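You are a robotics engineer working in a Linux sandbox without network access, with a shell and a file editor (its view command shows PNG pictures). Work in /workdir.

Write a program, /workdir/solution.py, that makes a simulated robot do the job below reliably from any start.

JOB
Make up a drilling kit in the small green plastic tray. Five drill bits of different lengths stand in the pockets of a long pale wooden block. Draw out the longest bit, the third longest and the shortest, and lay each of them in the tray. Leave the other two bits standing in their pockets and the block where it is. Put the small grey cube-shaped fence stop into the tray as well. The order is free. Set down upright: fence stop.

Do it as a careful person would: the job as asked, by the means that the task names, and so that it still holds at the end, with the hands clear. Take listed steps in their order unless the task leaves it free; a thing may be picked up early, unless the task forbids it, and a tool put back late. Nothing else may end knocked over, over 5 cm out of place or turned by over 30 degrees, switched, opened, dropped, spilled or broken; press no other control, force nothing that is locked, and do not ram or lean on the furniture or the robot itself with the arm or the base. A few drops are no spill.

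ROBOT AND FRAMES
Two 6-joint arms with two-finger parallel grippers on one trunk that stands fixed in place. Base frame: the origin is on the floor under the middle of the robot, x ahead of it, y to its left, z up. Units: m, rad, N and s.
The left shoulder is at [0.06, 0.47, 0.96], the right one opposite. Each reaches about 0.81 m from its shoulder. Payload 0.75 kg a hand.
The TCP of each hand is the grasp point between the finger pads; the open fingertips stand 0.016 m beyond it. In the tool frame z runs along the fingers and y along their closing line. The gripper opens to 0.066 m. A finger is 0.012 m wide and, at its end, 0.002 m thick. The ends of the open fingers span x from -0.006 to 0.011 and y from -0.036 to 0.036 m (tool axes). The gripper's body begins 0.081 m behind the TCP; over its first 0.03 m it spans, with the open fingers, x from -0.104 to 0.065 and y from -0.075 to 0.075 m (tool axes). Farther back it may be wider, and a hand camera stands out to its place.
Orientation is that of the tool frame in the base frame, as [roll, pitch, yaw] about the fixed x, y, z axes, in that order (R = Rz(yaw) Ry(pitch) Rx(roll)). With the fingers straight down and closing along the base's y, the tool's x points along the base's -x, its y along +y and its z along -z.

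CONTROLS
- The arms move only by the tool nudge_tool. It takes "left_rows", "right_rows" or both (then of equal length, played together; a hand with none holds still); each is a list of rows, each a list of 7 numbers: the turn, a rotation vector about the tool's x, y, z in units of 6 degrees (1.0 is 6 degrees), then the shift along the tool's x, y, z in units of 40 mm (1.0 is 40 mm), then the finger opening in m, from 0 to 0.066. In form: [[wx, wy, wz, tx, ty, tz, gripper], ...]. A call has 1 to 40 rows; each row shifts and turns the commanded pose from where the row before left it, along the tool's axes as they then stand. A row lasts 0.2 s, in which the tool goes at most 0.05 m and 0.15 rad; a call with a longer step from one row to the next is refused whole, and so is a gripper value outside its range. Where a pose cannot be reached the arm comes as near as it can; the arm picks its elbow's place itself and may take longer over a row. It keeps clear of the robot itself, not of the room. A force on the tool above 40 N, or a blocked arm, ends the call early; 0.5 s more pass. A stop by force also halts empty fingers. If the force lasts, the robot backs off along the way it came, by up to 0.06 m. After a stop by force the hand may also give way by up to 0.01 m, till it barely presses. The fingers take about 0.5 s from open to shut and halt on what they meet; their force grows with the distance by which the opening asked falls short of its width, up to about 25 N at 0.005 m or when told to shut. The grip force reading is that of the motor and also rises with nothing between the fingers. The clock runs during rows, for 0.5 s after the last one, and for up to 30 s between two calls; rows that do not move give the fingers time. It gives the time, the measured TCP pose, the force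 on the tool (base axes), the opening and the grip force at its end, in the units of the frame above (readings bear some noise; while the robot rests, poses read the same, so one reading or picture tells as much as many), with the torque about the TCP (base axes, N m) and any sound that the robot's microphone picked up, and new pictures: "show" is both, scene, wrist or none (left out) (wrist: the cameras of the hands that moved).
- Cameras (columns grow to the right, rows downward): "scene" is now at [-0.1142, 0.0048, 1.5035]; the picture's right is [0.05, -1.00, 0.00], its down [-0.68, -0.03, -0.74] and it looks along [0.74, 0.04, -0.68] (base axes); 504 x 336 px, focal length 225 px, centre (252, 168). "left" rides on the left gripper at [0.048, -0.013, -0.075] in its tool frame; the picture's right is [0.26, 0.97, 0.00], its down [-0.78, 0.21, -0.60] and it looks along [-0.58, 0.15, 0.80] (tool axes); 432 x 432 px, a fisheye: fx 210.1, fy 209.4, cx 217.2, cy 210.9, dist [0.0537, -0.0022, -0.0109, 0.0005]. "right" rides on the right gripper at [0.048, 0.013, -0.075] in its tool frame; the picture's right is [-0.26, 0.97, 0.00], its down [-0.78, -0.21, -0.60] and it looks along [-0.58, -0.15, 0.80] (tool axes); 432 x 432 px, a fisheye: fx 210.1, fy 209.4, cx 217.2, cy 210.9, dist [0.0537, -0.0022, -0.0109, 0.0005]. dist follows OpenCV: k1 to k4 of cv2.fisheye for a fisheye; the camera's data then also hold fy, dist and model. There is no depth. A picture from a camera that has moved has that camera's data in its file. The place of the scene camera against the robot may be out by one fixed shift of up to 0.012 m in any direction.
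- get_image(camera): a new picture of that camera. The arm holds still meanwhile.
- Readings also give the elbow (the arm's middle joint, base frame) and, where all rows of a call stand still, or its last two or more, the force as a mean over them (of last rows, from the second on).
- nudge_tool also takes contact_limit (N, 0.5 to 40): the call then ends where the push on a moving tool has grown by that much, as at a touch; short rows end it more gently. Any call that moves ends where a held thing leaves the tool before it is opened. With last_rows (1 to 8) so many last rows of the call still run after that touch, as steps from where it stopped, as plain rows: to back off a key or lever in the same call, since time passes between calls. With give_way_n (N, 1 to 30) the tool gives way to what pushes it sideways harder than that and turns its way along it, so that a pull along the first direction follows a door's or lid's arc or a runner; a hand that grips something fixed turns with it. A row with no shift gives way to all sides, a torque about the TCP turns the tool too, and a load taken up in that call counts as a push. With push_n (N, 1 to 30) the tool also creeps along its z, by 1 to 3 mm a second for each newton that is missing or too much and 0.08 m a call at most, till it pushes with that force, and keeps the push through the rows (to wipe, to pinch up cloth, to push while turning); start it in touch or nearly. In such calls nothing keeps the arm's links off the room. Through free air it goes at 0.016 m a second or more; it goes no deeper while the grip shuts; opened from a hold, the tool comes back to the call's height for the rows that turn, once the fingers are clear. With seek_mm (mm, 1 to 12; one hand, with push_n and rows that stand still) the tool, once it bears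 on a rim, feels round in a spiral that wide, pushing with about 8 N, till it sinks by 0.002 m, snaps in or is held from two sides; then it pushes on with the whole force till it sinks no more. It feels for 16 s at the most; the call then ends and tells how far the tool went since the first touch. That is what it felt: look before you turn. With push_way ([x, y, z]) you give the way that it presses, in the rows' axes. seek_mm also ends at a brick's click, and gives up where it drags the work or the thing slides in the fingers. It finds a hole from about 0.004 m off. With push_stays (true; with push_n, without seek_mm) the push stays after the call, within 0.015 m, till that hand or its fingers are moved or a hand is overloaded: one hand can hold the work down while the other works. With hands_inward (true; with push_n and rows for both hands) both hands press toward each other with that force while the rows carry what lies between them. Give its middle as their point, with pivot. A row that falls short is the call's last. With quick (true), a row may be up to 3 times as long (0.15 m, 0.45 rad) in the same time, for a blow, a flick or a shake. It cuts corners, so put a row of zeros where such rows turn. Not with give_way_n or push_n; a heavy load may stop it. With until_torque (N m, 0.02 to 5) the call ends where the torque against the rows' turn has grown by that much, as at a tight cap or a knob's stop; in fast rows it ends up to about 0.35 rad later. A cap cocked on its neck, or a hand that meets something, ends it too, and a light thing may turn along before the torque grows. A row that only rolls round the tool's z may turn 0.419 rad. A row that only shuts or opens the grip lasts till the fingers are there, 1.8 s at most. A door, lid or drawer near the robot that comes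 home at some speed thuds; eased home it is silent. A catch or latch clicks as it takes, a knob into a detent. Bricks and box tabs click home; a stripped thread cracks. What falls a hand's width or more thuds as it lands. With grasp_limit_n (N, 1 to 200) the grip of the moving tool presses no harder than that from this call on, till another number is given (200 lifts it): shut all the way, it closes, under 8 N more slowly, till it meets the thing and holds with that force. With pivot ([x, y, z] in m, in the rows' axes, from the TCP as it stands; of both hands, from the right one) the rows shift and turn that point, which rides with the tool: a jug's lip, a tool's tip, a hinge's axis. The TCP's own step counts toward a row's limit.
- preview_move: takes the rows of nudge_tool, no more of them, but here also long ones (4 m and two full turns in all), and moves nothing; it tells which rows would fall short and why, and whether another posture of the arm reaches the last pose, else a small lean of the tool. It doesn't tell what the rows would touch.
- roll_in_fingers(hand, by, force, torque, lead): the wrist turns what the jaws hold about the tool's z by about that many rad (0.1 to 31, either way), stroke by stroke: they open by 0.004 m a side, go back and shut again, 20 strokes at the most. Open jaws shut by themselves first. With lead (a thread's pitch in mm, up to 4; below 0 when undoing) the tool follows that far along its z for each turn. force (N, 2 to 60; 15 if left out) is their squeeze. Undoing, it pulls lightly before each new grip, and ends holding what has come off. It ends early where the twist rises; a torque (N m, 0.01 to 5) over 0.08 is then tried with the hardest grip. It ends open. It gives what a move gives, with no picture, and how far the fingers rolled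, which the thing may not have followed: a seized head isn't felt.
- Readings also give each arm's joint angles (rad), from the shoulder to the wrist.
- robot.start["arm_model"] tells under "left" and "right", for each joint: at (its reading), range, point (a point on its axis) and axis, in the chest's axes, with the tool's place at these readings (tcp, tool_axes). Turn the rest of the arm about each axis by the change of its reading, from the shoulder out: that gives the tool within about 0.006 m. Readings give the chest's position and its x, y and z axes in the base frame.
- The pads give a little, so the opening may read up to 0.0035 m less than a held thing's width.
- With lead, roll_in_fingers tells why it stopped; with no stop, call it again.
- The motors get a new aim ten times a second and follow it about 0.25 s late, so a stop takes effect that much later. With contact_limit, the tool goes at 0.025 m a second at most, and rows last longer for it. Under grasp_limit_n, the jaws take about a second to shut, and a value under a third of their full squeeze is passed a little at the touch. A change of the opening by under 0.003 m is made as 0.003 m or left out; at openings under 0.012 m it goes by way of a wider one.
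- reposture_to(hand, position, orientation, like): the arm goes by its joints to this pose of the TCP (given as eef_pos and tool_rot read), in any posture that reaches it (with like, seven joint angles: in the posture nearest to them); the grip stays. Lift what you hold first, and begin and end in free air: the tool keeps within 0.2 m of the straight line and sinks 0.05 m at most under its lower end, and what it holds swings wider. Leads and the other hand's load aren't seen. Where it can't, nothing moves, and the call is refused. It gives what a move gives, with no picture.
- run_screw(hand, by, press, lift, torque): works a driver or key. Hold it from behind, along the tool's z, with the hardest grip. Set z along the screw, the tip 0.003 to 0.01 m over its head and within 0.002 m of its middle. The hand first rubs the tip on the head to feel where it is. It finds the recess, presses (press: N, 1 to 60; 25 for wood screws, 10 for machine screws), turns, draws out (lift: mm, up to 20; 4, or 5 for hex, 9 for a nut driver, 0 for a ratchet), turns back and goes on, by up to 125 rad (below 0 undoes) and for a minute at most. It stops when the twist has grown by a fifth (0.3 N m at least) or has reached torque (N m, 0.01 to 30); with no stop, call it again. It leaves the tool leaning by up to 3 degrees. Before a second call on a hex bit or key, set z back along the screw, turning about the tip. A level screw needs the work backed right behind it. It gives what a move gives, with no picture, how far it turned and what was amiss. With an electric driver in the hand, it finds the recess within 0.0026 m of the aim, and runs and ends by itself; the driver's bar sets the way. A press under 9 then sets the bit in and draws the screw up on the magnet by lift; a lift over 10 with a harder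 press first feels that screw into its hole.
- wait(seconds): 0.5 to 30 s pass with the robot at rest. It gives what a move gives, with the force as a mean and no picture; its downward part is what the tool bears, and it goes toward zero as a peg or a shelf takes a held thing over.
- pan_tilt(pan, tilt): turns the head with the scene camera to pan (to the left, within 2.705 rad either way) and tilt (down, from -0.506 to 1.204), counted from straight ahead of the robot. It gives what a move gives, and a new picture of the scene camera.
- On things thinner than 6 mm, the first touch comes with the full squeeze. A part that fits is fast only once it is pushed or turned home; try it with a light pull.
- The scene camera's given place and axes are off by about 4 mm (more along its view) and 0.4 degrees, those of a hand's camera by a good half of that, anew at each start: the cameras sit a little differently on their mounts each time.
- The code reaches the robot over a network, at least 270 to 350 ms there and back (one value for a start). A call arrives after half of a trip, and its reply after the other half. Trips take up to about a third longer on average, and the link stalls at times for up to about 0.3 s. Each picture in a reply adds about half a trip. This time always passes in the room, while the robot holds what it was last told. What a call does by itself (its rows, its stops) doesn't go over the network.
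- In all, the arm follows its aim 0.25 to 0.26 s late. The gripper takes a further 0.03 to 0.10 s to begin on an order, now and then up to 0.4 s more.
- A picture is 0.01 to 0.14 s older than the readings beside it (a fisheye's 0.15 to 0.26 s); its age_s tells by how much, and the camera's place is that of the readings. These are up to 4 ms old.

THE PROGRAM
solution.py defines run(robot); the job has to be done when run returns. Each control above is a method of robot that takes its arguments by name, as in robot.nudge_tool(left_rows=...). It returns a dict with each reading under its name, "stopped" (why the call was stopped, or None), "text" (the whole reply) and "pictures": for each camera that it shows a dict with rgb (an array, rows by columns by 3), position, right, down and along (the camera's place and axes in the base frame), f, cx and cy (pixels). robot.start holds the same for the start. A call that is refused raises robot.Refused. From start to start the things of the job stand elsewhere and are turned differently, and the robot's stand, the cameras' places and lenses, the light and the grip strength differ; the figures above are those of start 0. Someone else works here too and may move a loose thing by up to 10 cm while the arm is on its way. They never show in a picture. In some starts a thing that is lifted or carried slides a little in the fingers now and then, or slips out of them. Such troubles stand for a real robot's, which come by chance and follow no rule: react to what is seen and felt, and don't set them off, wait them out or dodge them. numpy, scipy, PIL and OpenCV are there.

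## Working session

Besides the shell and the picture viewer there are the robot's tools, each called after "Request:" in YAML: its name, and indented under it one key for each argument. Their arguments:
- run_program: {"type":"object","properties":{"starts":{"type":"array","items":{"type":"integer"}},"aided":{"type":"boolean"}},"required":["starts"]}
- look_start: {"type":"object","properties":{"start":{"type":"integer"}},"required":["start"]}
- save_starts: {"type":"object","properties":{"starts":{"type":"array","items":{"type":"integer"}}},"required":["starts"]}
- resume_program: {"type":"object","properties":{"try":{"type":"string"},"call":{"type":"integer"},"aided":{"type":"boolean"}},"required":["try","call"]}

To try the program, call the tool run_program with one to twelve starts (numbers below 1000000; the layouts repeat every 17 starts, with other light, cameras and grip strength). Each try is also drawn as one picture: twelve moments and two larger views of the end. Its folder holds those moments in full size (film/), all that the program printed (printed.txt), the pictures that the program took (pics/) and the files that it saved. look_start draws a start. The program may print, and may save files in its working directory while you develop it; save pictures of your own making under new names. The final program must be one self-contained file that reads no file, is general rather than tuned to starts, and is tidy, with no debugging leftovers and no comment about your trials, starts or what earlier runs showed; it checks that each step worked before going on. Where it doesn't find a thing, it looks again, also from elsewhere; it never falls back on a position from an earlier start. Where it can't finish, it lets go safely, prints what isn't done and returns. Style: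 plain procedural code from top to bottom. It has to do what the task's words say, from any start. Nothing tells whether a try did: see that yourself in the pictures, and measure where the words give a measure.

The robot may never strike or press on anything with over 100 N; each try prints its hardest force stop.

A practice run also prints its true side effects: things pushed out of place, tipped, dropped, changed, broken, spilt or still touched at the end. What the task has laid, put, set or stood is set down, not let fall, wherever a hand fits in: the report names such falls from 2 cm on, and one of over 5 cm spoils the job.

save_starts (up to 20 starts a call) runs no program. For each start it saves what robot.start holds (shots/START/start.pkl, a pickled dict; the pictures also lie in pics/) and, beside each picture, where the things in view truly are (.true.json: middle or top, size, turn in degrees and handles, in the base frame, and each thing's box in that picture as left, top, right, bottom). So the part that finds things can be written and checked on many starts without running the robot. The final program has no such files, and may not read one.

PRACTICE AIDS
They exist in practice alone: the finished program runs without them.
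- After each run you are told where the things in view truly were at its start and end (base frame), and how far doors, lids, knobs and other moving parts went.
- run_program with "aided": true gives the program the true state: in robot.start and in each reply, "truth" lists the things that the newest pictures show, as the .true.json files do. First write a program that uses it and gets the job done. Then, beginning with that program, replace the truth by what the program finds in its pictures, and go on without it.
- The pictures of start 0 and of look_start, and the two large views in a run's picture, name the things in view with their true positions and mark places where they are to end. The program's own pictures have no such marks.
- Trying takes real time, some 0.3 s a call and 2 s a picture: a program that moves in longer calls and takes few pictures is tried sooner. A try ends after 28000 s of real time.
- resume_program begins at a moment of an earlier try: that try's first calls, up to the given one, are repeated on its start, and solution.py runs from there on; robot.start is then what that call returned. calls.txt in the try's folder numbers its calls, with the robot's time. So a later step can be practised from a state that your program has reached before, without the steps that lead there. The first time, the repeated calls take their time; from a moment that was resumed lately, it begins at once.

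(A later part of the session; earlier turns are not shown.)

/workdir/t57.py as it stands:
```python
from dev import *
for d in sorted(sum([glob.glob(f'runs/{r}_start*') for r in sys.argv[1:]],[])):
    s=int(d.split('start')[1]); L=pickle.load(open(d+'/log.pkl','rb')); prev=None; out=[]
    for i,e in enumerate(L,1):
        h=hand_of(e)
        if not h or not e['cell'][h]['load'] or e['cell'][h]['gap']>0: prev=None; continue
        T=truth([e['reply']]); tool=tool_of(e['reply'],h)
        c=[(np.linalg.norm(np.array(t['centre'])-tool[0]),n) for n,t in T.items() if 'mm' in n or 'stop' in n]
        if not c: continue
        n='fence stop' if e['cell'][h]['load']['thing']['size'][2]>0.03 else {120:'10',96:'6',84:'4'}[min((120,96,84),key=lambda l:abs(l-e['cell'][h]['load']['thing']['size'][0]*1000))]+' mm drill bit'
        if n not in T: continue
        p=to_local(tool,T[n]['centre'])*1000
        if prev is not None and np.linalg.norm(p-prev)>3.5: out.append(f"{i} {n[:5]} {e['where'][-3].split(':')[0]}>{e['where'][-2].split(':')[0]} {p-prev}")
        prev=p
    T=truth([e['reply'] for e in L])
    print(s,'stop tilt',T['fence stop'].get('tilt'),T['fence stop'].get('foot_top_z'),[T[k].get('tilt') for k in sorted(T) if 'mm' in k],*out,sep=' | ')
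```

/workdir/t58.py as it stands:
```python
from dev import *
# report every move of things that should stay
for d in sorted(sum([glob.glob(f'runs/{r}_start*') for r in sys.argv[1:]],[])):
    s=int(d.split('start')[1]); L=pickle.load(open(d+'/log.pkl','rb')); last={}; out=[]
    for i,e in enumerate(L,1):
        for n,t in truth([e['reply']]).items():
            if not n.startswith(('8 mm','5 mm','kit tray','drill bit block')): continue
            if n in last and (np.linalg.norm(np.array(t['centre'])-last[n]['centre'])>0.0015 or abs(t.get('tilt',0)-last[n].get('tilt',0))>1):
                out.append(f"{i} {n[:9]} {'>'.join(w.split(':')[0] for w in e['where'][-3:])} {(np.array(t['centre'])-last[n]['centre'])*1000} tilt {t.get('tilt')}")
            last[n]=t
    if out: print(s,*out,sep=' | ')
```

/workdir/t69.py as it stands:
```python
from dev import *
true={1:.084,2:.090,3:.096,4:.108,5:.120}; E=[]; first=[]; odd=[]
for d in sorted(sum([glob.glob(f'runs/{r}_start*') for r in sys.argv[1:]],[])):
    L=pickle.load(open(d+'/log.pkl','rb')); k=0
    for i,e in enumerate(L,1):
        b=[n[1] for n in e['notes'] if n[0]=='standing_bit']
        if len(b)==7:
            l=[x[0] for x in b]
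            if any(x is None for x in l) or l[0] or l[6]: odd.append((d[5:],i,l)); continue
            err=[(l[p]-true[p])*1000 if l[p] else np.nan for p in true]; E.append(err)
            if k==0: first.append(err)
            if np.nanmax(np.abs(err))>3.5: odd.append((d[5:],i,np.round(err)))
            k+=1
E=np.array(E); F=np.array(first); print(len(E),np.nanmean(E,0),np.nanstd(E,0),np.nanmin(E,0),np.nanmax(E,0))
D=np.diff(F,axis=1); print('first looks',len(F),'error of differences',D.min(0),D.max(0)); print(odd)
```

```bash
cd /workdir && cat src/d_arm.py
```

```text
# ---------------------------------------------------------------- the arms

# The six joints: waist, shoulder, elbow, forearm roll, wrist pitch, wrist roll.
SHOULDERS = {'left': np.array([0.06, 0.47, 0.96]), 'right': np.array([0.06, -0.47, 0.96])}
JOINT_SIGNS = {'left': np.array([-1, 1, 1, -1, 1, -1]), 'right': np.ones(6)}
UPPER_ARM, FOREARM, HAND_LENGTH, ELBOW_BEND = 0.3059, 0.300, 0.1998, 0.1974
JOINTS_LOW = np.array([-2.0, -1.5, 0.55, -2.6, 0.15, -2.86])
JOINTS_HIGH = np.array([2.0, 1.15, 2.8, 2.6, 2.05, 2.86])
EASY_ELBOW = 0.95
CLEAR_Z = BENCH_Z + 0.2

# By how much friction and weight keep each joint's reading above its aim, as the joint rises and as it falls.
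LAG_RISING = np.array([-0.1, 0.4, -0.15, -0.2, -0.1, -0.2]) * DEG
LAG_FALLING = np.array([0.1, 2.3, 0.7, 0.2, 0.35, 0.2]) * DEG


def pointing(heading, tilt, roll=0.0):
    """Tool axes whose fingers lean from straight down toward a heading; at roll 0 the camera is below them."""
    return about_z(heading) @ about_y(np.pi - tilt) @ about_z(roll)


def forward(hand, joints):
    waist = about_z(joints[0])
    upper_arm, forearm = waist @ about_y(joints[1] + ELBOW_BEND), waist @ about_y(joints[1] + joints[2])
    axes = forearm @ about_z(joints[3]) @ about_y(joints[4]) @ about_z(joints[5])
    return SHOULDERS[hand] + UPPER_ARM * upper_arm[:, 2] + FOREARM * forearm[:, 2] + HAND_LENGTH * axes[:, 2], axes


def inverse(hand, pose):
    """The joints for a pose; the arm is straight where the pose lies beyond its reach."""
    wrist = pose[0] - HAND_LENGTH * pose[1][:, 2] - SHOULDERS[hand]
    far = np.linalg.norm(wrist)
    waist, slope = bearing(wrist), np.arccos(wrist[2] / far)
    upper_arm = slope - np.arccos(min(1, (far ** 2 + UPPER_ARM ** 2 - FOREARM ** 2) / (2 * far * UPPER_ARM)))
    forearm = slope + np.arccos(min(1, (far ** 2 + FOREARM ** 2 - UPPER_ARM ** 2) / (2 * far * FOREARM)))
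    rest = (about_z(waist) @ about_y(forearm)).T @ pose[1]
    return np.array([waist, upper_arm - ELBOW_BEND, forearm - upper_arm + ELBOW_BEND, bearing(rest[:, 2]),
                     np.arccos(np.clip(rest[2, 2], -1, 1)), np.arctan2(rest[2, 1], -rest[2, 0])])


def strain(cell, hand, *poses):
    """How stretched an arm is at the worst of some poses: 0 while well bent, 1 at its limit, infinite out of reach."""
    joints = np.array([inverse(hand, pose) for pose in poses]) - cell[hand]['offsets']
    if np.any((joints < JOINTS_LOW) | (joints > JOINTS_HIGH)):
        return np.inf
    return max(0, (EASY_ELBOW - joints[:, 2].min()) / (EASY_ELBOW - JOINTS_LOW[2]))


def drawn_in(hand, pose, elbow=EASY_ELBOW):
    """A pose, drawn toward the shoulder as far as it takes to bend the elbow so much."""
    inward = unit((SHOULDERS[hand] - pose[0]) * [1, 1, 0])
    while inverse(hand, pose)[2] < elbow:
        pose = shifted(pose, 0.003 * inward)
    return pose


def hands_for(point):
    """Both hands, the one nearer to a point first."""
    return sorted(SHOULDERS, key=lambda hand: np.linalg.norm(point - SHOULDERS[hand]))


def other_hand(hand):
    return 'left' if hand == 'right' else 'right'


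def read_joints(cell, hand):
    return np.delete(cell['reply'][hand + '_joint angles'], 2) * JOINT_SIGNS[hand]


def read_gap(cell, hand):
    return cell['reply'][hand + '_finger_gap']


def hand_pose(cell, hand):
    """Where the tool is, by the joints' readings and their offsets as the camera has shown them."""
    return forward(hand, read_joints(cell, hand) + cell[hand]['offsets'])


def swing_to(cell, hand, pose):
    """Go by the joints, through free air."""
    arm, before = cell[hand], read_joints(cell, hand)
    aim = inverse(hand, pose) - arm['offsets']
    position, axes = forward(hand, aim)
    cell['reply'] = cell['robot'].reposture_to(
        hand=hand, position=position.tolist(), orientation=Rotation.from_matrix(axes).as_euler('xyz').tolist(),
        like=np.insert(aim * JOINT_SIGNS[hand], 2, 0).tolist())
    moved = read_joints(cell, hand) - before
    arm.update(aim=aim, ways=np.sign(moved) * (np.abs(moved) > 0.5 * DEG))
    check_arm(cell, hand)


def check_arm(cell, hand):
    """Make sure that the last move has run to its end and that the hand still holds its load.

    The pads give so much that a thin bit may read as no gap at all, so that alone doesn't show it to be lost.
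    """
    arm, stopped, gap = cell[hand], cell['reply']['stopped'], read_gap(cell, hand)
    if stopped:
        arm.update(aim=read_joints(cell, hand), ways=np.zeros(6))
    if arm['load'] and gap < EMPTY_GAP and (stopped or arm['load']['width'] > gap + PAD_GIVE):
        thing, middle = arm['load']['thing'], to_base(hand_pose(cell, hand), PAD)
        thing['pose'], arm['load'] = relative(cell['tray'], standing(middle[0], middle[1], 0)), None
        raise Trouble(f"the {thing['name']} has slipped out of the fingers")
    if stopped:
        raise Trouble(f'the {hand} arm was stopped ({stopped})')


def play(cell, hand, aims, **options):
    """Lead the arm's aim through a list of joint angles, one row for each."""
    arm = cell[hand]
    poses = [forward(hand, joints) for joints in [arm['aim'], *aims]]
    steps = [relative(a, b) for a, b in zip(poses, poses[1:])]
    rows = [[*(Rotation.from_matrix(axes).as_rotvec() / (6 * DEG)).tolist(), *(shift / 0.04).tolist(), arm['gap']]
            for shift, axes in steps]
    for first in range(0, len(rows), 40):
        cell['reply'] = cell['robot'].nudge_tool(**{hand + '_rows': rows[first:first + 40]}, **options)
        arm['aim'] = aims[min(first + 40, len(aims)) - 1]
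        check_arm(cell, hand)


def straight_path(hand, start, goal, pace):
    """Joint angles that take the TCP along a straight line, in steps of at most `pace`."""
    end, origin = inverse(hand, goal), forward(hand, start)[0]

    def at(share):
        mixed = start + share * (end - start)
        joints = inverse(hand, (origin + share * (goal[0] - origin), forward(hand, mixed)[1]))
        return mixed + wrap(joints - mixed)

    samples = [forward(hand, at(share))[1] for share in np.linspace(0, 1, 11)]
    swing = 10 * max(np.linalg.norm(turn_between(a, b)) for a, b in zip(samples, samples[1:]))
    count = 1 + int(max(np.linalg.norm(goal[0] - origin) / pace, swing / 0.12))
    return [at(step / count) for step in range(1, count + 1)]


def travel(cell, hand, *goals, pace=0.02):
    """Take the tool along straight lines through some poses, leading each joint by its lag."""
    arm, joints = cell[hand], read_joints(cell, hand)
    lag, path, aims = joints - arm['aim'], [joints + arm['offsets']], []
    for goal in goals:
        path += straight_path(hand, path[-1], goal, pace)
    for wanted in path[1:] - arm['offsets']:
        ways = np.sign(wanted - joints) * (np.abs(wanted - joints) > 0.05 * DEG)
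        turning, band = (ways != 0) & (ways != arm['ways']), LAG_FALLING - LAG_RISING
        if turning.any():
            lag = lag + turning * np.where(ways > 0, np.clip(LAG_RISING - lag, -band, 0),
                                           np.clip(LAG_FALLING - lag, 0, band))
            aims.append(joints - lag)
        arm['ways'], joints = np.where(ways, ways, arm['ways']), np.where(ways, wanted, joints)
        aims.append(joints - lag)
    play(cell, hand, aims + aims[-1:])


def move_to(cell, hand, *goals, pace=0.02, within=0.002):
    """Travel, then correct till the readings show the tool at the last pose."""
    limit = 0.02
    for _ in range(4):
        travel(cell, hand, *goals, pace=pace)
        goals = goals[-1:]
        miss = np.linalg.norm(hand_pose(cell, hand)[0] - goals[0][0])
        if miss < within:
            return
        if miss > max(limit, within + 0.012):
            raise Trouble(f'something is in the way of the {hand} hand')
        limit = 0.008


def rise(cell, hand, height):
    """Take the tool straight up a little, then on up to a height, drawing it in if the arm is stretched."""
    tool = hand_pose(cell, hand)
    way = height - tool[0][2]
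    if way > 0.02:
        goals = [drawn_in(hand, shifted(tool, min(way, 0.045) * UP), JOINTS_LOW[2]), drawn_in(hand, shifted(tool, way * UP))]
        move_to(cell, hand, *goals[:1 + (way > 0.045)], pace=0.015, within=0.006 if cell[hand]['load'] else 0.02)


def touch_down(cell, hand, pose):
    """Lower the tool to a pose and on, till it stays behind because it bears on something."""
    for depth in (0.002, 0.006, 0.010, 0.014):
        travel(cell, hand, shifted(pose, -depth * UP), pace=0.004)
        if hand_pose(cell, hand)[0][2] > pose[0][2] - depth + 0.002:
            return


def set_gap(cell, hand, gap):
    cell[hand]['gap'] = gap
    play(cell, hand, [cell[hand]['aim']] * 3)
    return read_gap(cell, hand)


def go_over(cell, hand, pose):
    """Go to a pose by way of a height that clears the things on the bench, the other arm out of the way."""
    park(cell, other_hand(hand))
    rise(cell, hand, CLEAR_Z)
    swing_to(cell, hand, drawn_in(hand, shifted(pose, max(0, CLEAR_Z - pose[0][2]) * UP)))
    travel(cell, hand, pose)


def park(cell, hand):
    """Put an arm out to its side, where it hides nothing from the scene camera."""
    pose = SHOULDERS[hand] * [0, 1.17, 0] + [0.25, 0, 1.12], pointing(0, 10 * DEG)
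    if np.linalg.norm(hand_pose(cell, hand)[0] - pose[0]) > 0.08:
        rise(cell, hand, CLEAR_Z)
        swing_to(cell, hand, pose)


def park_both(cell):
    for hand in SHOULDERS:
        park(cell, hand)


# ---------------------------------------------------------------- looking with a hand

def look(cell, hand):
    """A picture from a hand's camera, posed by the corrected joints, with the fingers and their load masked out."""
    arm = cell[hand]
    play(cell, hand, [arm['aim']], show='wrist')
    reply, gap = cell['reply'], read_gap(cell, hand)
    view = make_view(reply['pictures'][hand])
    as_read = np.array(reply[hand + '_eef_pos']), Rotation.from_euler('xyz', reply[hand + '_tool_rot']).as_matrix()
    if arm['gap'] == OPEN:
        arm['mount'] = fit_fingers(view, as_read, gap) or arm['mount']
    tool = hand_pose(cell, hand)
    view['pose'] = chain(tool, arm['mount'] or relative(as_read, view['pose']))
    for body in finger_bodies(FINGER_END, gap) + finger_bodies(FINGER_ROOT, gap):
        view = hide(view, to_base(tool, body))
    if arm['load']:
        view = hide(view, to_base(chain(tool, arm['load']['held']), box_corners(arm['load']['thing']['size'])), 8)
    return view


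def level_by(cell, hand, view, seen):
    """Correct the joints' offsets, and the view, by a thing that stands level on the bench. Gives its true pose."""
    joints = read_joints(cell, hand) + cell[hand]['offsets']
    in_tool = relative(forward(hand, joints), seen)

    def misfit(change):
        position, axes = chain(forward(hand, joints + change), in_tool)
        return np.array([*axes[:2, 2] / (0.8 * DEG), (position[2] - BENCH_Z) / 0.002])

    doubt = np.diag((np.array([0.7, 0.7, 1, 2, 2, 6]) * DEG) ** 2)
    error = misfit(np.zeros(6))
    slope = np.stack([(misfit(d) - error) / 1e-5 for d in np.eye(6) * 1e-5], 1)
    cell[hand]['offsets'] -= doubt @ slope.T @ np.linalg.solve(slope @ doubt @ slope.T + np.eye(3), error)
    view['pose'] = chain(hand_pose(cell, hand), relative(forward(hand, joints), view['pose']))
    return chain(hand_pose(cell, hand), in_tool)


def clearance(points, boxes):
    """How near a set of points, or each of several sets, comes to some boxes, each a pose and a size."""
    beyond = (np.maximum(np.abs(to_local(pose, points) - UP * size / 2) - size / 2, 0) for pose, size in boxes)
    return np.sqrt(np.min([np.einsum('...i,...i', way, way).min(-1) for way in beyond], 0, initial=1.0))


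def hull_points(corners, count):
    """Points over the faces of a convex body."""
    lines = [np.linspace(a, b, count)[1:-1] for a, b in itertools.combinations(corners, 2)]
    return np.vstack([corners, *lines])


def hand_points(gap):
    """Points over the fingers, their rail, the camera, the bracket opposite it and the wrist, in the tool frame."""
    rail = grid(span(0.03, 0.01), span(0.075, 0.0075), [-0.081])
    camera = grid(np.linspace(0.03, 0.065, 5), span(0.028, 0.007), [-0.072, -0.086, -0.1])
    bracket = grid(np.linspace(-0.104, -0.03, 9), span(0.024, 0.008), [-0.081, -0.111])
    wrist = grid(span(0.036, 0.018), span(0.036, 0.018), [-0.125, -0.15, -0.175, -0.2])
    ends = [hull_points(corners, 5) for corners in finger_bodies(FINGER_END, gap)]
    return np.vstack([rail, camera, bracket, wrist, *ends, *finger_bodies(FINGER_ROOT, gap)])
```

```bash
cd /workdir && sed -n 1,300p src/e_task.py
```

```text
# ---------------------------------------------------------------- what is on the bench

def fence_stop():
    """A thing of the kit. Its pose, once known, is kept in the tray's frame.

    size is the box that holds it and core the part of that which has to pass between the fingers.
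    Each of holds is a heading of the fingers and a height of the pads; across its knob, the stop is held on the knob.
    It is picked up from an opening, best at a tilt, and with the hand keeping some leeway from the floor.
    """
    holds = [*grid([0, np.pi], [KNOB_HEIGHT]), *grid([-np.pi / 2, np.pi / 2], [0.026, 0.032, 0.037])]
    return {'name': 'fence stop', 'pocket': None, 'pose': None, 'put': False, 'place': STOP_PLACE,
            'size': STOP_SIZE + [0, 2 * KNOB_LENGTH, 0], 'core': STOP_SIZE, 'thinnest': STOP_SIZE[1] - 0.005,
            'holds': holds, 'opening': OPEN, 'tilt': 25 * DEG, 'leeway': 0.006}


def drill_bit(name, pocket, length, place):
    return {'name': name, 'pocket': pocket, 'pose': None, 'put': False, 'place': place,
            'size': np.array([length, 0.008, 0.008]), 'core': np.array([0.025, 0.008, 0.008]), 'thinnest': EMPTY_GAP,
            'holds': grid([0, np.pi], np.linspace(0.006, 0.01, 5)), 'opening': 0.024, 'tilt': 0.0, 'leeway': 0.0}


def tray_walls(tray):
    """The tray's walls as boxes, each a pose and a size."""
    middle, thickness = (TRAY_SIZE[:2] + TRAY_INSIDE) / 4, (TRAY_SIZE[:2] - TRAY_INSIDE) / 2
    return [(shifted(tray, side * middle[axis] * tray[1][:, axis]),
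             np.where(np.arange(3) == axis, thickness[axis], TRAY_SIZE)) for axis in (0, 1) for side in (-1, 1)]


def block_boxes(cell):
    """Boxes round the block and the bits that stand in it."""
    if cell['block'] is None:
        return []
    return [(cell['block'], BLOCK_SIZE)] + [
        (chain(cell['block'], (np.array([POCKETS_X[pocket], 0, 0]), np.eye(3))), np.array([0.02, 0.02, length + 0.012]))
        for pocket, (length, _) in cell['standing'].items()]


def obstacles(cell, thing):
    """Boxes round all that is known to be on the bench, but for one thing."""
    others = [other for other in cell['things'] if other is not thing and other['pose']]
    return tray_walls(cell['tray']) + block_boxes(cell) + [(pose_of(cell, other), other['size']) for other in others]


def pose_of(cell, thing):
    return thing['pose'] and chain(cell['tray'], thing['pose'])


def is_over_tray(point):
    """Whether a point in the tray's frame lies within its walls."""
    return np.all(np.abs(point[..., :2]) < TRAY_INSIDE / 2, -1)


def is_in_place(thing):
    return thing['put'] and is_upright(thing['pose']) and is_over_tray(thing['pose'][0])


def cheapest(options):
    """The best of some pairs of a cost and a choice; None if no cost is finite."""
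    return min([(np.inf, None), *options], key=lambda option: option[0])[1]


def facing(pose, axis, way):
    """The same pose, turned half round if need be so that its x or y points along a way."""
    return pose if pose[1][:, axis] @ way > 0 else (pose[0], pose[1] @ about_z(np.pi))


# ---------------------------------------------------------------- looking for things

def guesses(cell, last_seen, spotter):
    """Where a thing may be: where it was last seen, then wherever the scene camera shows its like."""
    if last_seen:
        yield last_seen
    for pan, tilt in ((0, 0.75), (-0.4, 0.65), (0.4, 0.65), (0, 0.95)):
        park_both(cell)
        cell['reply'] = cell['robot'].pan_tilt(pan=pan, tilt=tilt)
        yield from spotter(make_view(cell['reply']['pictures']['scene']))


def look_at(cell, hand, point, distance, least_tilt=35):
    """Bring a hand's camera before a point on the bench. Gives its picture, or None if the point is too far."""
    options = []
    for farther, tilt in grid([0, 0.04, 0.08], np.arange(least_tilt, 66, 5) * DEG):
        axes = pointing(bearing(point - SHOULDERS[hand]), tilt)
        pose = point - (distance + farther) * axes[:, 2], axes
        if clearance(to_base(pose, hand_points(OPEN)), block_boxes(cell)) > 0.03:
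            options.append((tilt + 10 * farther + strain(cell, hand, pose), pose))
    pose = cheapest(options)
    if pose is None:
        return None
    go_over(cell, hand, pose)
    if not cell[hand]['load']:
        set_gap(cell, hand, OPEN)
    return look(cell, hand)


def find_tray(cell, hand):
    """Find the tray with a hand's camera. Gives the picture."""
    for guess in guesses(cell, cell['tray'], spot_trays):
        view = look_at(cell, hand, guess[0], 0.17)
        tray = view and fit_tray(view, facing(guess, 0, guess[0]), 0.036, 0.12)
        if tray:
            cell['tray'], cell['tray seen by'] = level_by(cell, hand, view, tray), hand
            return view
    raise Trouble('the tray is not to be found')


def know_tray(cell, hand):
    """Each arm has its own error, so the tray counts as known only to the hand that saw it last."""
    if cell['tray seen by'] != hand:
        find_tray(cell, hand)


def find_block(cell, height=0.135):
    """Look at the block's row and note the length and the lean of each bit in it. Gives the hand that looked."""
    for guess in guesses(cell, cell['block'], spot_blocks):
        hand = hands_for(guess[0])[0]
        guess = facing(guess, 1, guess[0] - SHOULDERS[hand])
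        for higher, reach in ((0, 0.04), (0.02, 0.1), (-0.015, 0.04)):
            axes = guess[1] @ pointing(np.pi / 2, 47 * DEG)
            pose = guess[0] + (height + higher) * UP - 0.11 * axes[:, 2], axes
            if strain(cell, hand, pose) > 1:
                continue
            go_over(cell, hand, pose)
            set_gap(cell, hand, OPEN)
            view = look(cell, hand)
            block = fit_block(view, guess, None, reach)
            if block:
                bits = [standing_bit(view, block, pocket) for pocket in range(len(POCKETS_X))]
                cell['block'] = guess = level_by(cell, hand, view, block)
                if all(length is not None for length, _ in bits):
                    cell['standing'] = {pocket: bit for pocket, bit in enumerate(bits) if bit[0] > 0}
                    return hand
    raise Trouble('the block with the bits is not to be found')


def rank_bits(cell):
    """The pockets and lengths of the five bits, the longest first, as measured from three heights."""
    looks = np.zeros((3, len(POCKETS_X)))
    for lengths, height in zip(looks, (0.135, 0.15, 0.12)):
        find_block(cell, height)
        lengths[list(cell['standing'])] = [length for length, _ in cell['standing'].values()]
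    lengths = np.median(looks, 0)
    pockets = np.argsort(-lengths)[:np.count_nonzero(lengths)]
    if len(pockets) != 5 or np.diff(lengths[pockets]).max() > -0.002:
        raise Trouble('the block does not show five bits of different lengths')
    return list(zip(pockets, lengths[pockets]))


def past_walls(cell, view, point):
    """The same view without those of the tray's walls that stand between the camera and a point."""
    for pose, size in tray_walls(cell['tray']):
        if np.prod(to_local(pose, [view['pose'][0], point])[:, size.argmin()]) < 0:
            view = hide(view, to_base(pose, box_corners(size)))
    return view


def find_stop(cell, stop, hand):
    """Find the stop with a hand's camera, the nearer one if none is named. Gives that hand."""
    for guess in guesses(cell, pose_of(cell, stop), spot_stops):
        looker, point = hand or hands_for(guess[0])[0], to_base(guess, STOP_MIDDLE)
        know_tray(cell, looker)
        for _ in range(3):
            point[2] = BENCH_Z + 0.003
            view = look_at(cell, looker, point + 0.02 * UP, 0.14)
            pose = view and fit_stop(past_walls(cell, view, point), point)
            if pose is None:
                break
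            expected, point = point, to_base(pose, STOP_MIDDLE)
            if np.linalg.norm((point - expected)[:2]) < 0.035:
                if clearance([point], [(cell['tray'], TRAY_SIZE)]) < 0.07:
                    cell['tray'] = fit_tray(view, cell['tray'], 0.024) or cell['tray']
                if not is_upright(pose):
                    wall, size = min(tray_walls(cell['tray']), key=lambda box: clearance([point], [box]))
                    across = wall[1][:, size.argmin()]
                    pose = right_way_up(view, pose, 4 * UP + np.sign(across @ (point - wall[0])) * across)
                stop['pose'] = relative(cell['tray'], pose)
                return looker
    raise Trouble('the fence stop is not to be found')


def see_bit(cell, view, bit, point, reach):
    """A bit that lies within reach of a point, clear of all else that is known; or None.

    The wider the search, the plainer the bit has to show.
    """
    for pose, size in obstacles(cell, bit):
        view = hide(view, to_base(pose, box_corners(size)), 2)
    floor = cell['tray'][0][2] + (TRAY_FLOOR if is_over_tray(to_local(cell['tray'], point)) else 0.001)
    pose, mark = fit_lying_bit(view, np.append(point[:2], floor + 0.004), reach, bit['size'][0])
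    return shifted(pose, -0.004 * UP) if mark > 0.36 + 1.2 * reach else None


def find_bit(cell, bit, hand):
    """Find a bit that is out of its pocket: where it was last known to be, in the tray or round the block."""
    hand = hand or hands_for(cell['block'][0])[0]
    view = find_tray(cell, hand)
    last = pose_of(cell, bit) or cell['block']
    pose = see_bit(cell, view, bit, last[0], 0.015) if bit['put'] else None
    for point in (last[0], cell['tray'][0], *to_base(cell['block'], grid([0, -0.12, 0.12], [0.08, -0.04], [0]))):
        if pose:
            break
        view = look_at(cell, hand, point, 0.15, 15)
        pose = view and see_bit(cell, view, bit, point, 0.12)
    if pose is None:
        bit.update(pose=None, put=False)
        raise Trouble(f"the {bit['name']} is not to be found")
    bit['pose'] = relative(cell['tray'], pose)
    return hand


def find(cell, thing, hand=None):
    return (find_stop if thing['pocket'] is None else find_bit)(cell, thing, hand)


def see_again(cell, view, thing):
    """Whether a picture shows a thing close to where it was last seen; its pose is brought up to date."""
    last = pose_of(cell, thing)
    if thing['pocket'] is None:
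        pose = refit_stop(past_walls(cell, view, last[0]), last)
    else:
        pose = see_bit(cell, view, thing, last[0], 0.015)
    if pose:
        thing['pose'] = relative(cell['tray'], facing(pose, 0, last[1][:, 0]))
    return pose is not None


# ---------------------------------------------------------------- putting down

def make_load(thing, held, width, droop=0.0, hover=0.0):
    """A thing as it is held: its pose in the tool frame, its width as read and the opening that frees it. It is
    let go of with its far end drooping by an angle, and a little above the floor or else on touching it."""
    return {'thing': thing, 'held': held, 'width': width, 'opening': min(OPEN, width + 0.011), 'droop': droop,
            'hover': hover}


def strain_over(cell, hand, place, tilt):
    """Roughly how stretched an arm is over a place in the tray, with its fingers at some tilt."""
    point = to_base(cell['tray'], [*place, OVER_RIM + 0.02])
    return min(1.5, strain(cell, hand, (point, pointing(bearing(point - SHOULDERS[hand]), tilt))))


def plan_placing(cell, hand, load, place):
    """The tool's pose at which to put a load down, or None if there is no room. All is in the tray's frame.

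    The load is tried round a place, turned every way, for a pose in which it and the hand keep clear of all else.
    """
    def effort(placing):
        tool = chain(cell['tray'], chain(placing, level))
        if clearance(to_base(tool, shape), block_boxes(cell)) < 0.01:
            return np.inf
        return strain(cell, hand, tool, shifted(tool, OVER_RIM * UP))

    level, shape = tool_for((np.zeros(3), about_y(load['droop'])), load['held']), hand_points(load['opening'])
    body = to_base(chain(level, load['held']), hull_points(box_corners(load['thing']['size']), 8))
    points = np.vstack([body, to_base(level, shape)])
    lift = (TRAY_FLOOR + load['hover'] - points[:, 2].min()) * UP
    level, points = shifted(level, lift), points[points[:, 2] + lift[2] < 0.05] + lift
    boxes = [(relative(cell['tray'], pose), size) for pose, size in obstacles(cell, load['thing'])]
    outward, place = unit(-to_local(cell['tray'], SHOULDERS[hand]) * [1, 1, 0]), np.append(place[:2], 0)
    for step in (0.004, 0.012):
        shifts = grid(span(7 * step, step), span(5 * step, step), [0])
        shifts = shifts[is_over_tray(place + shifts) == is_over_tray(place)]
        options = []
        for axes in map(about_z, np.arange(0, 360, 5) * DEG):
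            rooms = clearance((place + shifts)[:, None] + points @ axes.T, boxes)
            astray = np.abs(shifts[:, 0]) + np.abs(shifts[:, 1:2] + body @ axes[1]).mean(1)
            costs = 100 * astray - 1000 * np.minimum(rooms, 0.008) - outward @ axes @ level[1][:, 2]
            options += [(costs[i] + 1.5 * effort((place + shifts[i], axes)), chain((place + shifts[i], axes), level))
                        for i in np.argsort(costs)[:12] if rooms[i] > 0.003]
        if cheapest(options):
            return cheapest(options)
    return None


def carry_over(cell, hand, places):
    """Carry a hand's load to above a free spot at one of some places. Gives the tool's pose for putting it down there."""
    load = cell[hand]['load']
    spot = next(filter(None, (plan_placing(cell, hand, load, place) for place in places)), None)
    if spot is None:
        raise Trouble(f"there is no room for the {load['thing']['name']}")
    over, tool = chain(cell['tray'], shifted(spot, OVER_RIM * UP)), hand_pose(cell, hand)
    travel(cell, hand, drawn_in(hand, (np.append(over[0][:2], max(over[0][2], tool[0][2])), tool[1])), over)
    return spot


def set_down(cell, hand, spot):
    """Lower a hand's load, let go of it and draw the hand up."""
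    load, down = cell[hand]['load'], chain(cell['tray'], spot)
    move_to(cell, hand, shifted(down, 0.045 * UP), shifted(down, 0.008 * UP), pace=0.008)
    if load['hover']:
        travel(cell, hand, down, pace=0.004)
    else:
        touch_down(cell, hand, down)
    position, axes = chain(spot, load['held'])
    load['thing'].update(pose=(np.append(position[:2], TRAY_FLOOR), about_z(bearing(axes[:, 0]))), put=True)
    cell[hand]['load'] = None
    set_gap(cell, hand, load['opening'])
    rise(cell, hand, down[0][2] + 0.07)
```

```bash
cd /workdir && sed -n 301,600p src/e_task.py; cat src/z_dev.py
```

```text
def put_in_tray(cell, hand):
    """Put a hand's load into the tray, after a look from above it that shows the tray still to be there."""
    spot = carry_over(cell, hand, [cell[hand]['load']['thing']['place']])
    view = look(cell, hand)
    tray = fit_tray(view, cell['tray'])
    if tray is None:
        find_tray(cell, hand)
        go_over(cell, hand, chain(cell['tray'], shifted(spot, OVER_RIM * UP)))
        view = look(cell, hand)
        tray = fit_tray(view, cell['tray'])
    if tray:
        cell['tray'] = level_by(cell, hand, view, tray)
    set_down(cell, hand, spot)


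# ---------------------------------------------------------------- picking up

def grasp(cell, hand, thing):
    """Shut the fingers on a thing. Gives the width that they hold; if that can't be the thing's, they open again."""
    opening, width = cell[hand]['gap'], set_gap(cell, hand, 0.0)
    if thing['thinnest'] < width < opening - 0.003:
        thing.update(pose=None, put=False, home=to_base(hand_pose(cell, hand), PAD))
        return width
    set_gap(cell, hand, opening)
    return None


def short_of(tool):
    return shifted(tool, 0.03 * UP - 0.03 * tool[1][:, 2])


def plan_grip(cell, hand, thing):
    """A grip by which a thing can be put into the tray the right way up, or None if there is none.

    Gives the tool's pose in the thing's frame, and the thing's pose in the tool frame once the pads have
    squared it. Grips that are square, low, roomy and easy on the arm come first.
    """
    pose, shape, others = pose_of(cell, thing), hand_points(thing['opening']), obstacles(cell, thing)
    floor, outward = to_base(pose, box_corners(thing['core']))[:, 2].min(), unit(pose[0] - SHOULDERS[hand])
    skews = span(40 if is_upright(pose) else 0, 10) * DEG
    options = []
    for (side, height), skew, tilt in itertools.product(thing['holds'], skews, span(65, 5) * DEG):
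        grip, square = [(height * UP - axes @ PAD, axes) for axes in (pointing(side + skew, tilt), pointing(side, tilt))]
        if thing['core'] @ np.abs(grip[1][:, 1]) > thing['opening'] - 0.007:
            continue
        tool = chain(pose, grip)
        if min(to_base(grip, shape)[:, 2].min(), to_base(tool, shape)[:, 2].min() - floor) < thing['leeway']:
            continue
        effort = strain(cell, hand, tool, short_of(tool), shifted(tool, 0.02 * UP))
        if effort == np.inf:
            continue
        way_in = [tool, short_of(tool), drawn_in(hand, shifted(short_of(tool), 0.05 * UP))]
        room = clearance(np.vstack([to_base(stage, shape) for stage in way_in]), others)
        if room > 0.002:
            cost = abs(tilt - thing['tilt']) + 20 * skew ** 2 + 30 * height + 300 * max(0, 0.008 - room)
            cost += 0.6 * (effort + strain_over(cell, hand, thing['place'], abs(tilt))) - 0.3 * tool[1][:, 2] @ outward
            options.append((cost, (side, height, tilt), grip, relative(square, ORIGIN)))
    tried = set()
    for _, hold, grip, held in sorted(options, key=lambda option: option[0]):
        if hold not in tried and len(tried) < 12:
            tried.add(hold)
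            if plan_placing(cell, hand, make_load(thing, held, thing['core'] @ np.abs(held[1][1])), thing['place']):
                return grip, held
    return None


def pick_up(cell, thing):
    """Find a thing that stands or lies on the bench or in the tray, grip it and lift it. Gives the hand."""
    hand = find(cell, thing)
    plan = plan_grip(cell, hand, thing)
    if plan is None and plan_grip(cell, other_hand(hand), thing):
        hand = find(cell, thing, other_hand(hand))
        plan = plan_grip(cell, hand, thing)
    if plan is None:
        raise Trouble(f"the {thing['name']} cannot be gripped where it is")
    grip, held = plan
    tool = chain(pose_of(cell, thing), grip)
    go_over(cell, hand, short_of(tool))
    set_gap(cell, hand, thing['opening'])
    for _ in range(4):
        move_to(cell, hand, short_of(tool), pace=0.012)
        if not see_again(cell, look(cell, hand), thing):
            raise Trouble(f"the {thing['name']} is no longer where it was")
        expected, tool = tool, chain(pose_of(cell, thing), grip)
        if np.linalg.norm(tool[0] - expected[0]) < 0.004:
            break
    if thing['leeway']:
        move_to(cell, hand, tool, pace=0.008)
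    else:
        move_to(cell, hand, shifted(tool, 0.008 * UP), pace=0.008)
        touch_down(cell, hand, tool)
    width = grasp(cell, hand, thing)
    if width is None:
        raise Trouble(f"the fingers have missed the {thing['name']}")
    cell[hand]['load'] = make_load(thing, held, width)
    by_block = clearance([tool[0]], block_boxes(cell)) < 0.06
    rise(cell, hand, tool[0][2] + (BITS_TOP + 0.02 if by_block else OVER_RIM))
    return hand


# ---------------------------------------------------------------- drawing a bit

def see_block(cell, hand, reach):
    upright = [pocket for pocket, (_, lean) in cell['standing'].items() if abs(lean) < 0.07]
    view = look(cell, hand)
    block = fit_block(view, cell['block'], upright, reach)
    if block is None:
        raise Trouble('the block does not show in the hand camera')
    cell['block'] = level_by(cell, hand, view, block)


def move_by_block(cell, hand, *poses, **how):
    move_to(cell, hand, *[chain(cell['block'], pose) for pose in poses], **how)


def settle_by_block(cell, hand, pose):
    """Move and look in turn till the camera shows the tool at a pose in the block's frame."""
    for _ in range(5):
        move_by_block(cell, hand, pose, pace=0.008, within=0.0012)
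        see_block(cell, hand, 0.009)
        if np.all(np.abs(to_local(cell['block'], hand_pose(cell, hand)[0]) - pose[0]) < [0.002, 0.003, 0.005]):
            return
    raise Trouble('the hand does not come to rest before the bit')


def plan_drawing(cell, hand, bit):
    """The grip near a standing bit's top, and the way that lifts it out and past the block's end, in the block's frame."""
    foot, gripped = np.array([POCKETS_X[bit['pocket']], 0, POCKET_FLOOR]), bit['size'][0] - 0.03
    others = [length for pocket, (length, _) in cell['standing'].items() if pocket != bit['pocket']]
    height = max(POCKET_FLOOR + max(others, default=0) + 0.032, TRAY_SIZE[2] + 0.034 + gripped)
    end = np.copysign(BLOCK_SIZE[0] / 2, to_local(cell['block'], cell['tray'][0])[0])
    options = []
    for tilt in np.arange(45, 60, 2) * DEG:
        axes = pointing(np.pi / 2, tilt)
        grip = foot + gripped * UP - axes @ PAD, axes
        away = [(np.array([x, grip[0][1] + y, height]), axes) for x, y in ((foot[0], 0), (foot[0], 0.025), (end, 0.025))]
        effort = strain(cell, hand, *[chain(cell['block'], pose) for pose in (grip, *away)])
        effort = max(effort, strain_over(cell, hand, (-0.045, 0), np.pi / 2 - DROOP - tilt))
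        options.append((tilt + effort, (grip, away)))
    if cheapest(options) is None:
        raise Trouble(f"the {bit['name']} is out of reach")
    return cheapest(options)


def draw_out(cell, hand, bit):
    """Grip a standing bit and draw it out. One that leans across the row is felt for farther off and nearer by."""
    length, lean = bit['size'][0], cell['standing'][bit['pocket']][1]
    grip, away = plan_drawing(cell, hand, bit)
    before = shifted(grip, [0, -0.03, 0.012])
    set_gap(cell, hand, AJAR + min(0.012, abs(lean) * length))
    move_by_block(cell, hand, shifted(before, [0, -0.025, 0.06]), shifted(before, [0, -0.025, 0.015]), within=0.005)
    see_block(cell, hand, 0.018)
    settle_by_block(cell, hand, before)
    for deeper in (0, 0.009, -0.009):
        settle_by_block(cell, hand, shifted(grip, [0, deeper, 0]))
        tool = relative(cell['block'], hand_pose(cell, hand))
        width = grasp(cell, hand, bit)
        if width:
            break
    else:
        raise Trouble(f"the fingers have missed the {bit['name']}")
    del cell['standing'][bit['pocket']]
    bit['home'] = to_base(cell['block'], [0, 0.07, 0])
    pose = np.array([tool[0][0], deeper + 0.004, POCKET_FLOOR + length / 2]), about_z(-np.pi / 2) @ about_y(np.pi / 2)
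    cell[hand]['load'] = make_load(bit, relative(tool, pose), width, DROOP, 0.003)
    move_by_block(cell, hand, shifted(tool, 0.028 * UP), pace=0.005, within=0.004)
    move_by_block(cell, hand, *away, pace=0.012, within=0.006)


# ---------------------------------------------------------------- the job

def loaded_hand(cell):
    """The hand that still holds something from a step that was cut short, lifted clear; or None."""
    for hand in SHOULDERS:
        if cell[hand]['load']:
            rise(cell, hand, BENCH_Z + BITS_TOP + cell[hand]['load']['thing']['size'][0])
            return hand
    return None


def take(cell, thing):
    """Get a thing into a hand, from its pocket or from wherever it is. Gives the hand."""
    if thing['pocket'] is not None:
        know_tray(cell, hands_for(cell['block'][0])[0])
        hand = find_block(cell)
        if thing['pocket'] in cell['standing']:
            draw_out(cell, hand, thing)
            return hand
    return pick_up(cell, thing)


def bring(cell, thing):
    """Put a thing into the tray, unless that is done, and see that it rests there as it should."""
    if not thing['put']:
        put_in_tray(cell, loaded_hand(cell) or take(cell, thing))
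    find(cell, thing)
    thing['put'] = is_in_place(thing)
    if not thing['put']:
        raise Trouble(f"the {thing['name']} does not rest in the tray as it should")
    return True


def let_go(cell):
    """Put down what a hand still holds, wherever there is room between where it came from and the tray."""
    hand = loaded_hand(cell)
    if hand:
        home = to_local(cell['tray'], cell[hand]['load']['thing']['home'])
        set_down(cell, hand, carry_over(cell, hand, np.linspace(home, 0, 5)))
    return True


def not_showing(cell, things):
    """Those of some things that one more look into the tray doesn't show in their places."""
    view = find_tray(cell, cell['tray seen by'])
    return [thing for thing in things if not see_again(cell, view, thing)]


def persist(cell, step, *details):
    """Do a step, anew after each trouble. Gives its result, or None if it never worked."""
    for _ in range(6):
        try:
            return step(cell, *details)
        except (Trouble, cell['robot'].Refused) as trouble:
            print(f'Trouble: {trouble}.')
    return None


def bring_each(cell, things):
    """Bring some things into the tray. Gives those with which that didn't work."""
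    failed = []
    for thing in things:
        busy = any(cell[hand]['load'] for hand in SHOULDERS)
        if busy or not persist(cell, bring, thing):
            failed.append(thing)
            persist(cell, let_go)
    return failed


def new_cell(robot):
    """All that the program knows of the robot and the bench; any pocket may hold a bit till the block is seen."""
    cell = {'robot': robot, 'reply': robot.start, 'tray': None, 'tray seen by': None, 'block': None,
            'standing': {pocket: (BITS_TOP, 0.0) for pocket in range(len(POCKETS_X))}, 'things': [fence_stop()]}
    for hand in SHOULDERS:
        cell[hand] = {'aim': read_joints(cell, hand), 'ways': np.zeros(6), 'offsets': np.zeros(6), 'mount': None,
                      'gap': OPEN, 'load': None}
    return cell


def run(robot):
    cell = new_cell(robot)
    ranked = persist(cell, rank_bits) or []
    for name, bit, place in zip(('longest bit', 'third longest bit', 'shortest bit'), ranked[::2], BIT_PLACES):
        cell['things'].append(drill_bit(name, *bit, place))

    failed = [thing['name'] for thing in bring_each(cell, cell['things'])]
    done = [thing for thing in cell['things'] if thing['name'] not in failed]
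    if done:
        failed += [thing['name'] for thing in bring_each(cell, persist(cell, not_showing, done) or [])]

    undone = [f'the {name} is not known to rest in the tray as it should' for name in failed]
    if not ranked:
        undone.append('the bits could not be told apart, so none was drawn')
    elif not persist(cell, find_block) or any(pocket not in cell['standing'] for pocket, _ in ranked[1::2]):
        undone.append('the other two bits are not known to stand in their pockets')
    persist(cell, park_both)
    print('Not done: ' + '; '.join(undone) + '.' if undone else 'The kit is made up.')


# ================================================================ development only
import pickle, sys, copy, time as _time, traceback
np.set_printoptions(precision=1, suppress=True, linewidth=200)
_LOG = []
def _where():
    f = sys._getframe(2); out = []
    while f is not None and f.f_code.co_name != '_run':
        if f.f_code.co_name not in ('play', 'wrapped', 'run', '<listcomp>'): out.append(f'{f.f_code.co_name}:{f.f_lineno}')
        if f.f_code.co_name == 'run': break
        f = f.f_back
    return out[::-1]
class _Robot:
    def __init__(self, robot):
        self.robot = robot; self.start = robot.start; self.Refused = robot.Refused
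    def __getattr__(self, name):
        def call(**k):
            f = sys._getframe(1)
            while f is not None and 'cell' not in f.f_locals: f = f.f_back
            state = copy.deepcopy({a: b for a, b in f.f_locals['cell'].items() if a not in ('robot', 'reply') and not a.startswith('view')}) if f else None
            r = getattr(self.robot, name)(**k)
            _LOG.append({'name': name, 'args': k, 'reply': r, 'where': _where(), 'cell': state, 'notes': []})
            if r.get('stopped'): print('call', len(_LOG), 'STOPPED', r['stopped'], _LOG[-1]['where'])
            return r
        return call
def _watch(name, keep):
    inner = globals()[name]
    def wrapped(*a, **k):
        t = _time.time(); n = len(_LOG)
        try:
            out = inner(*a, **k)
        finally:
            pass
        if _LOG: _LOG[-1]['notes'].append((name, keep(a, k, out), round(_time.time() - t, 2)))
        return out
    globals()[name] = wrapped
for _n in ('fit_stop', 'fit_block', 'fit_tray', 'standing_bit', 'level_by', 'plan_grip', 'refit_stop', 'right_way_up', 'plan_placing', 'fit_held_bit', 'fit_lying_bit', 'fit_held_stop'):
    if _n in globals(): _watch(_n, lambda a, k, out: out)
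_watch('travel', lambda a, k, out: (a[1], a[-1], hand_pose(a[0], a[1])))
_watch('refine', lambda a, k, out: (int(out[1].sum()), round(float(out[1].mean()), 2) if len(out[1]) else 0))
_run = run
def run(robot):
    try:
        _run(_Robot(robot))
    except Exception:
        traceback.print_exc(file=sys.stdout)
    finally:
        print('calls', len(_LOG), 'pictures', sum(len(e['reply'].get('pictures') or {}) for e in _LOG))
        pickle.dump(_LOG, open('log.pkl', 'wb'))
```

Request:
run_program:
  starts: [135,152,144,150]
  aided: true

```text
start 135: the program ran to its end; ended at 376 s after 170 calls; force stops 0; side effects: none; picture: runs/027_start135/film.png
truly, at the start (base frame, m): 10 mm drill bit middle [0.573, 0.05, 0.924], turned -135.0 degrees; kit tray top [0.495, -0.099, 0.866], turned -45.0 degrees; 6 mm drill bit middle [0.615, 0.092, 0.912], turned -135.0 degrees; 4 mm drill bit middle [0.658, 0.134, 0.906], turned -135.0 degrees; fence stop middle [0.635, -0.158, 0.884], turned -47.0 degrees; kit tray middle [0.495, -0.099, 0.877], turned -45.0 degrees; 8 mm drill bit middle [0.594, 0.071, 0.918], turned -135.0 degrees; drill bit block middle [0.615, 0.092, 0.872], turned -135.0 degrees; 5 mm drill bit middle [0.636, 0.113, 0.909], turned -135.0 degrees
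truly, at the end (base frame, m): 10 mm drill bit middle [0.512, -0.068, 0.87], turned 50.0 degrees; kit tray top [0.495, -0.099, 0.866], turned -45.0 degrees; 6 mm drill bit middle [0.479, -0.072, 0.869], turned 50.0 degrees; 4 mm drill bit middle [0.453, -0.089, 0.868], turned 45.0 degrees; fence stop middle [0.511, -0.148, 0.887], turned -69.0 degrees
The kit is made up.
calls 170 pictures 32

start 152: the program ran to its end; ended at 447 s after 186 calls; force stops 0; side effects: none; picture: runs/027_start152/film.png
truly, at the start (base frame, m): 10 mm drill bit middle [0.573, 0.05, 0.924], turned -135.0 degrees; kit tray top [0.495, -0.099, 0.866], turned -45.0 degrees; 6 mm drill bit middle [0.615, 0.092, 0.912], turned -135.0 degrees; 4 mm drill bit middle [0.658, 0.134, 0.906], turned -135.0 degrees; fence stop middle [0.635, -0.158, 0.884], turned -47.0 degrees; kit tray middle [0.495, -0.099, 0.877], turned -45.0 degrees; 8 mm drill bit middle [0.594, 0.071, 0.918], turned -135.0 degrees; drill bit block middle [0.615, 0.092, 0.872], turned -135.0 degrees; 5 mm drill bit middle [0.636, 0.113, 0.909], turned -135.0 degrees
truly, at the end (base frame, m): 10 mm drill bit middle [0.513, -0.067, 0.87], turned 50.0 degrees; kit tray top [0.495, -0.099, 0.866], turned -45.0 degrees; 6 mm drill bit middle [0.48, -0.071, 0.869], turned 45.0 degrees; 4 mm drill bit middle [0.455, -0.091, 0.868], turned 45.0 degrees; fence stop middle [0.511, -0.143, 0.887], turned -71.0 degrees
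Trouble: the fence stop is no longer where it was.
The kit is made up.
calls 186 pictures 35

start 144: the program ran to its end; ended at 427 s after 180 calls; force stops 0; side effects: none; picture: runs/027_start144/film.png
truly, at the start (base frame, m): 10 mm drill bit middle [0.537, 0.014, 0.924], turned -135.0 degrees; kit tray top [0.46, -0.134, 0.866], turned -45.0 degrees; 6 mm drill bit middle [0.58, 0.057, 0.912], turned -135.0 degrees; 4 mm drill bit middle [0.622, 0.099, 0.906], turned -135.0 degrees; fence stop middle [0.658, -0.178, 0.884], turned -105.0 degrees; 8 mm drill bit middle [0.559, 0.035, 0.918], turned -135.0 degrees; kit tray middle [0.459, -0.134, 0.877], turned -45.0 degrees; 5 mm drill bit middle [0.601, 0.078, 0.909], turned -135.0 degrees; drill bit block middle [0.58, 0.057, 0.872], turned -135.0 degrees
truly, at the end (base frame, m): 10 mm drill bit middle [0.476, -0.107, 0.87], turned 50.0 degrees; kit tray top [0.46, -0.134, 0.866], turned -45.0 degrees; 6 mm drill bit middle [0.442, -0.112, 0.869], turned 50.0 degrees; 4 mm drill bit middle [0.415, -0.127, 0.868], turned 45.0 degrees; fence stop middle [0.492, -0.174, 0.887], turned -148.0 degrees
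Trouble: the fence stop is no longer where it was.
The kit is made up.
calls 180 pictures 36

start 150: the program ran to its end; ended at 423 s after 187 calls; force stops 0; side effects: none; picture: runs/027_start150/film.png
truly, at the start (base frame, m): 10 mm drill bit middle [0.573, 0.05, 0.924], turned -135.0 degrees; kit tray top [0.495, -0.099, 0.866], turned -45.0 degrees; fence stop middle [0.614, -0.201, 0.884], turned -55.0 degrees; kit tray middle [0.495, -0.099, 0.877], turned -45.0 degrees; 8 mm drill bit middle [0.594, 0.071, 0.918], turned -135.0 degrees; drill bit block middle [0.615, 0.092, 0.872], turned -135.0 degrees
truly, at the end (base frame, m): 10 mm drill bit middle [0.512, -0.064, 0.87], turned 50.0 degrees; kit tray top [0.495, -0.099, 0.866], turned -45.0 degrees; 6 mm drill bit middle [0.479, -0.072, 0.869], turned 50.0 degrees; 4 mm drill bit middle [0.451, -0.088, 0.868], turned 50.0 degrees; fence stop middle [0.515, -0.149, 0.887], turned -70.0 degrees
Trouble: the fence stop is no longer where it was.
The kit is made up.
calls 187 pictures 35
```

```bash
cd /workdir && python3 t58.py 027 2>&1 | tail -20; python3 t57.py 027 2>&1 | tail; python3 t62.py 027 2>&1 | tail; python3 t69.py 027 2>&1 | tail -20
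```

```text
135 | stop tilt | 1 | [0.866, 0.909] | [91, 93, 0, 92, 0] | 41 fence put_in_tray>carry_over [-2.7  0.5 -3.2]
144 | stop tilt | 1 | [0.866, 0.909] | [91, 93, 0, 92, 0] | 62 fence put_in_tray>carry_over [ 2.  -3.1  2.9] | 97 10 mm put_in_tray>carry_over [ 1.5  7.2 -0.6] | 125 6 mm  put_in_tray>carry_over [ 2.8  8.2 -0.2] | 157 4 mm  put_in_tray>carry_over [ 2.1  7.8 -0.3]
150 | stop tilt | 1 | [0.866, 0.909] | [91, 93, 0, 92, 0] | 58 fence put_in_tray>carry_over [1.  3.5 0.1] | 100 10 mm put_in_tray>carry_over [ -5.  -12.6   1. ] | 133 6 mm  put_in_tray>carry_over [ -5.1 -14.7   0.6] | 166 4 mm  put_in_tray>carry_over [ -5.5 -13.8   0.6]
152 | stop tilt | 1 | [0.866, 0.909] | [91, 93, 0, 92, 0] | 60 fence put_in_tray>carry_over [-3.1  0.2 -3.2]
027_start135 38 g50 tilt 34 h 0.032 [0, 1, 0, 2, 2, 2, 2, 2, 1] 
027_start144 60 g43 tilt 59 h 0.026 [0, 0, 1, 1, 1, 0, 1] 
027_start150 56 g49 tilt 22 h 0.026 [0, 1, 1, 1, 1, 1, 1, 1] 
027_start152 57 g49 tilt 25 h 0.026 [0, 1, 1, 2, 2, 1, 1, 1, 1, 1] 
28 [-0.6 -0.5 -0.9 -0.5  0.1] [0.7 0.9 0.7 0.6 3.2] [-2. -2. -2. -2. -9.] [1. 1. 0. 0. 6.]
first looks 4 error of differences [-1. -1.  0. -9.] [2. 1. 1. 6.]
[('027_start144', 7, array([-1.,  1.,  0.,  0.,  6.])), ('027_start144', 15, array([-2., -1., -1.,  0.,  6.])), ('027_start152', 7, array([-1.,  0., -1.,  0., -9.]))]
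```

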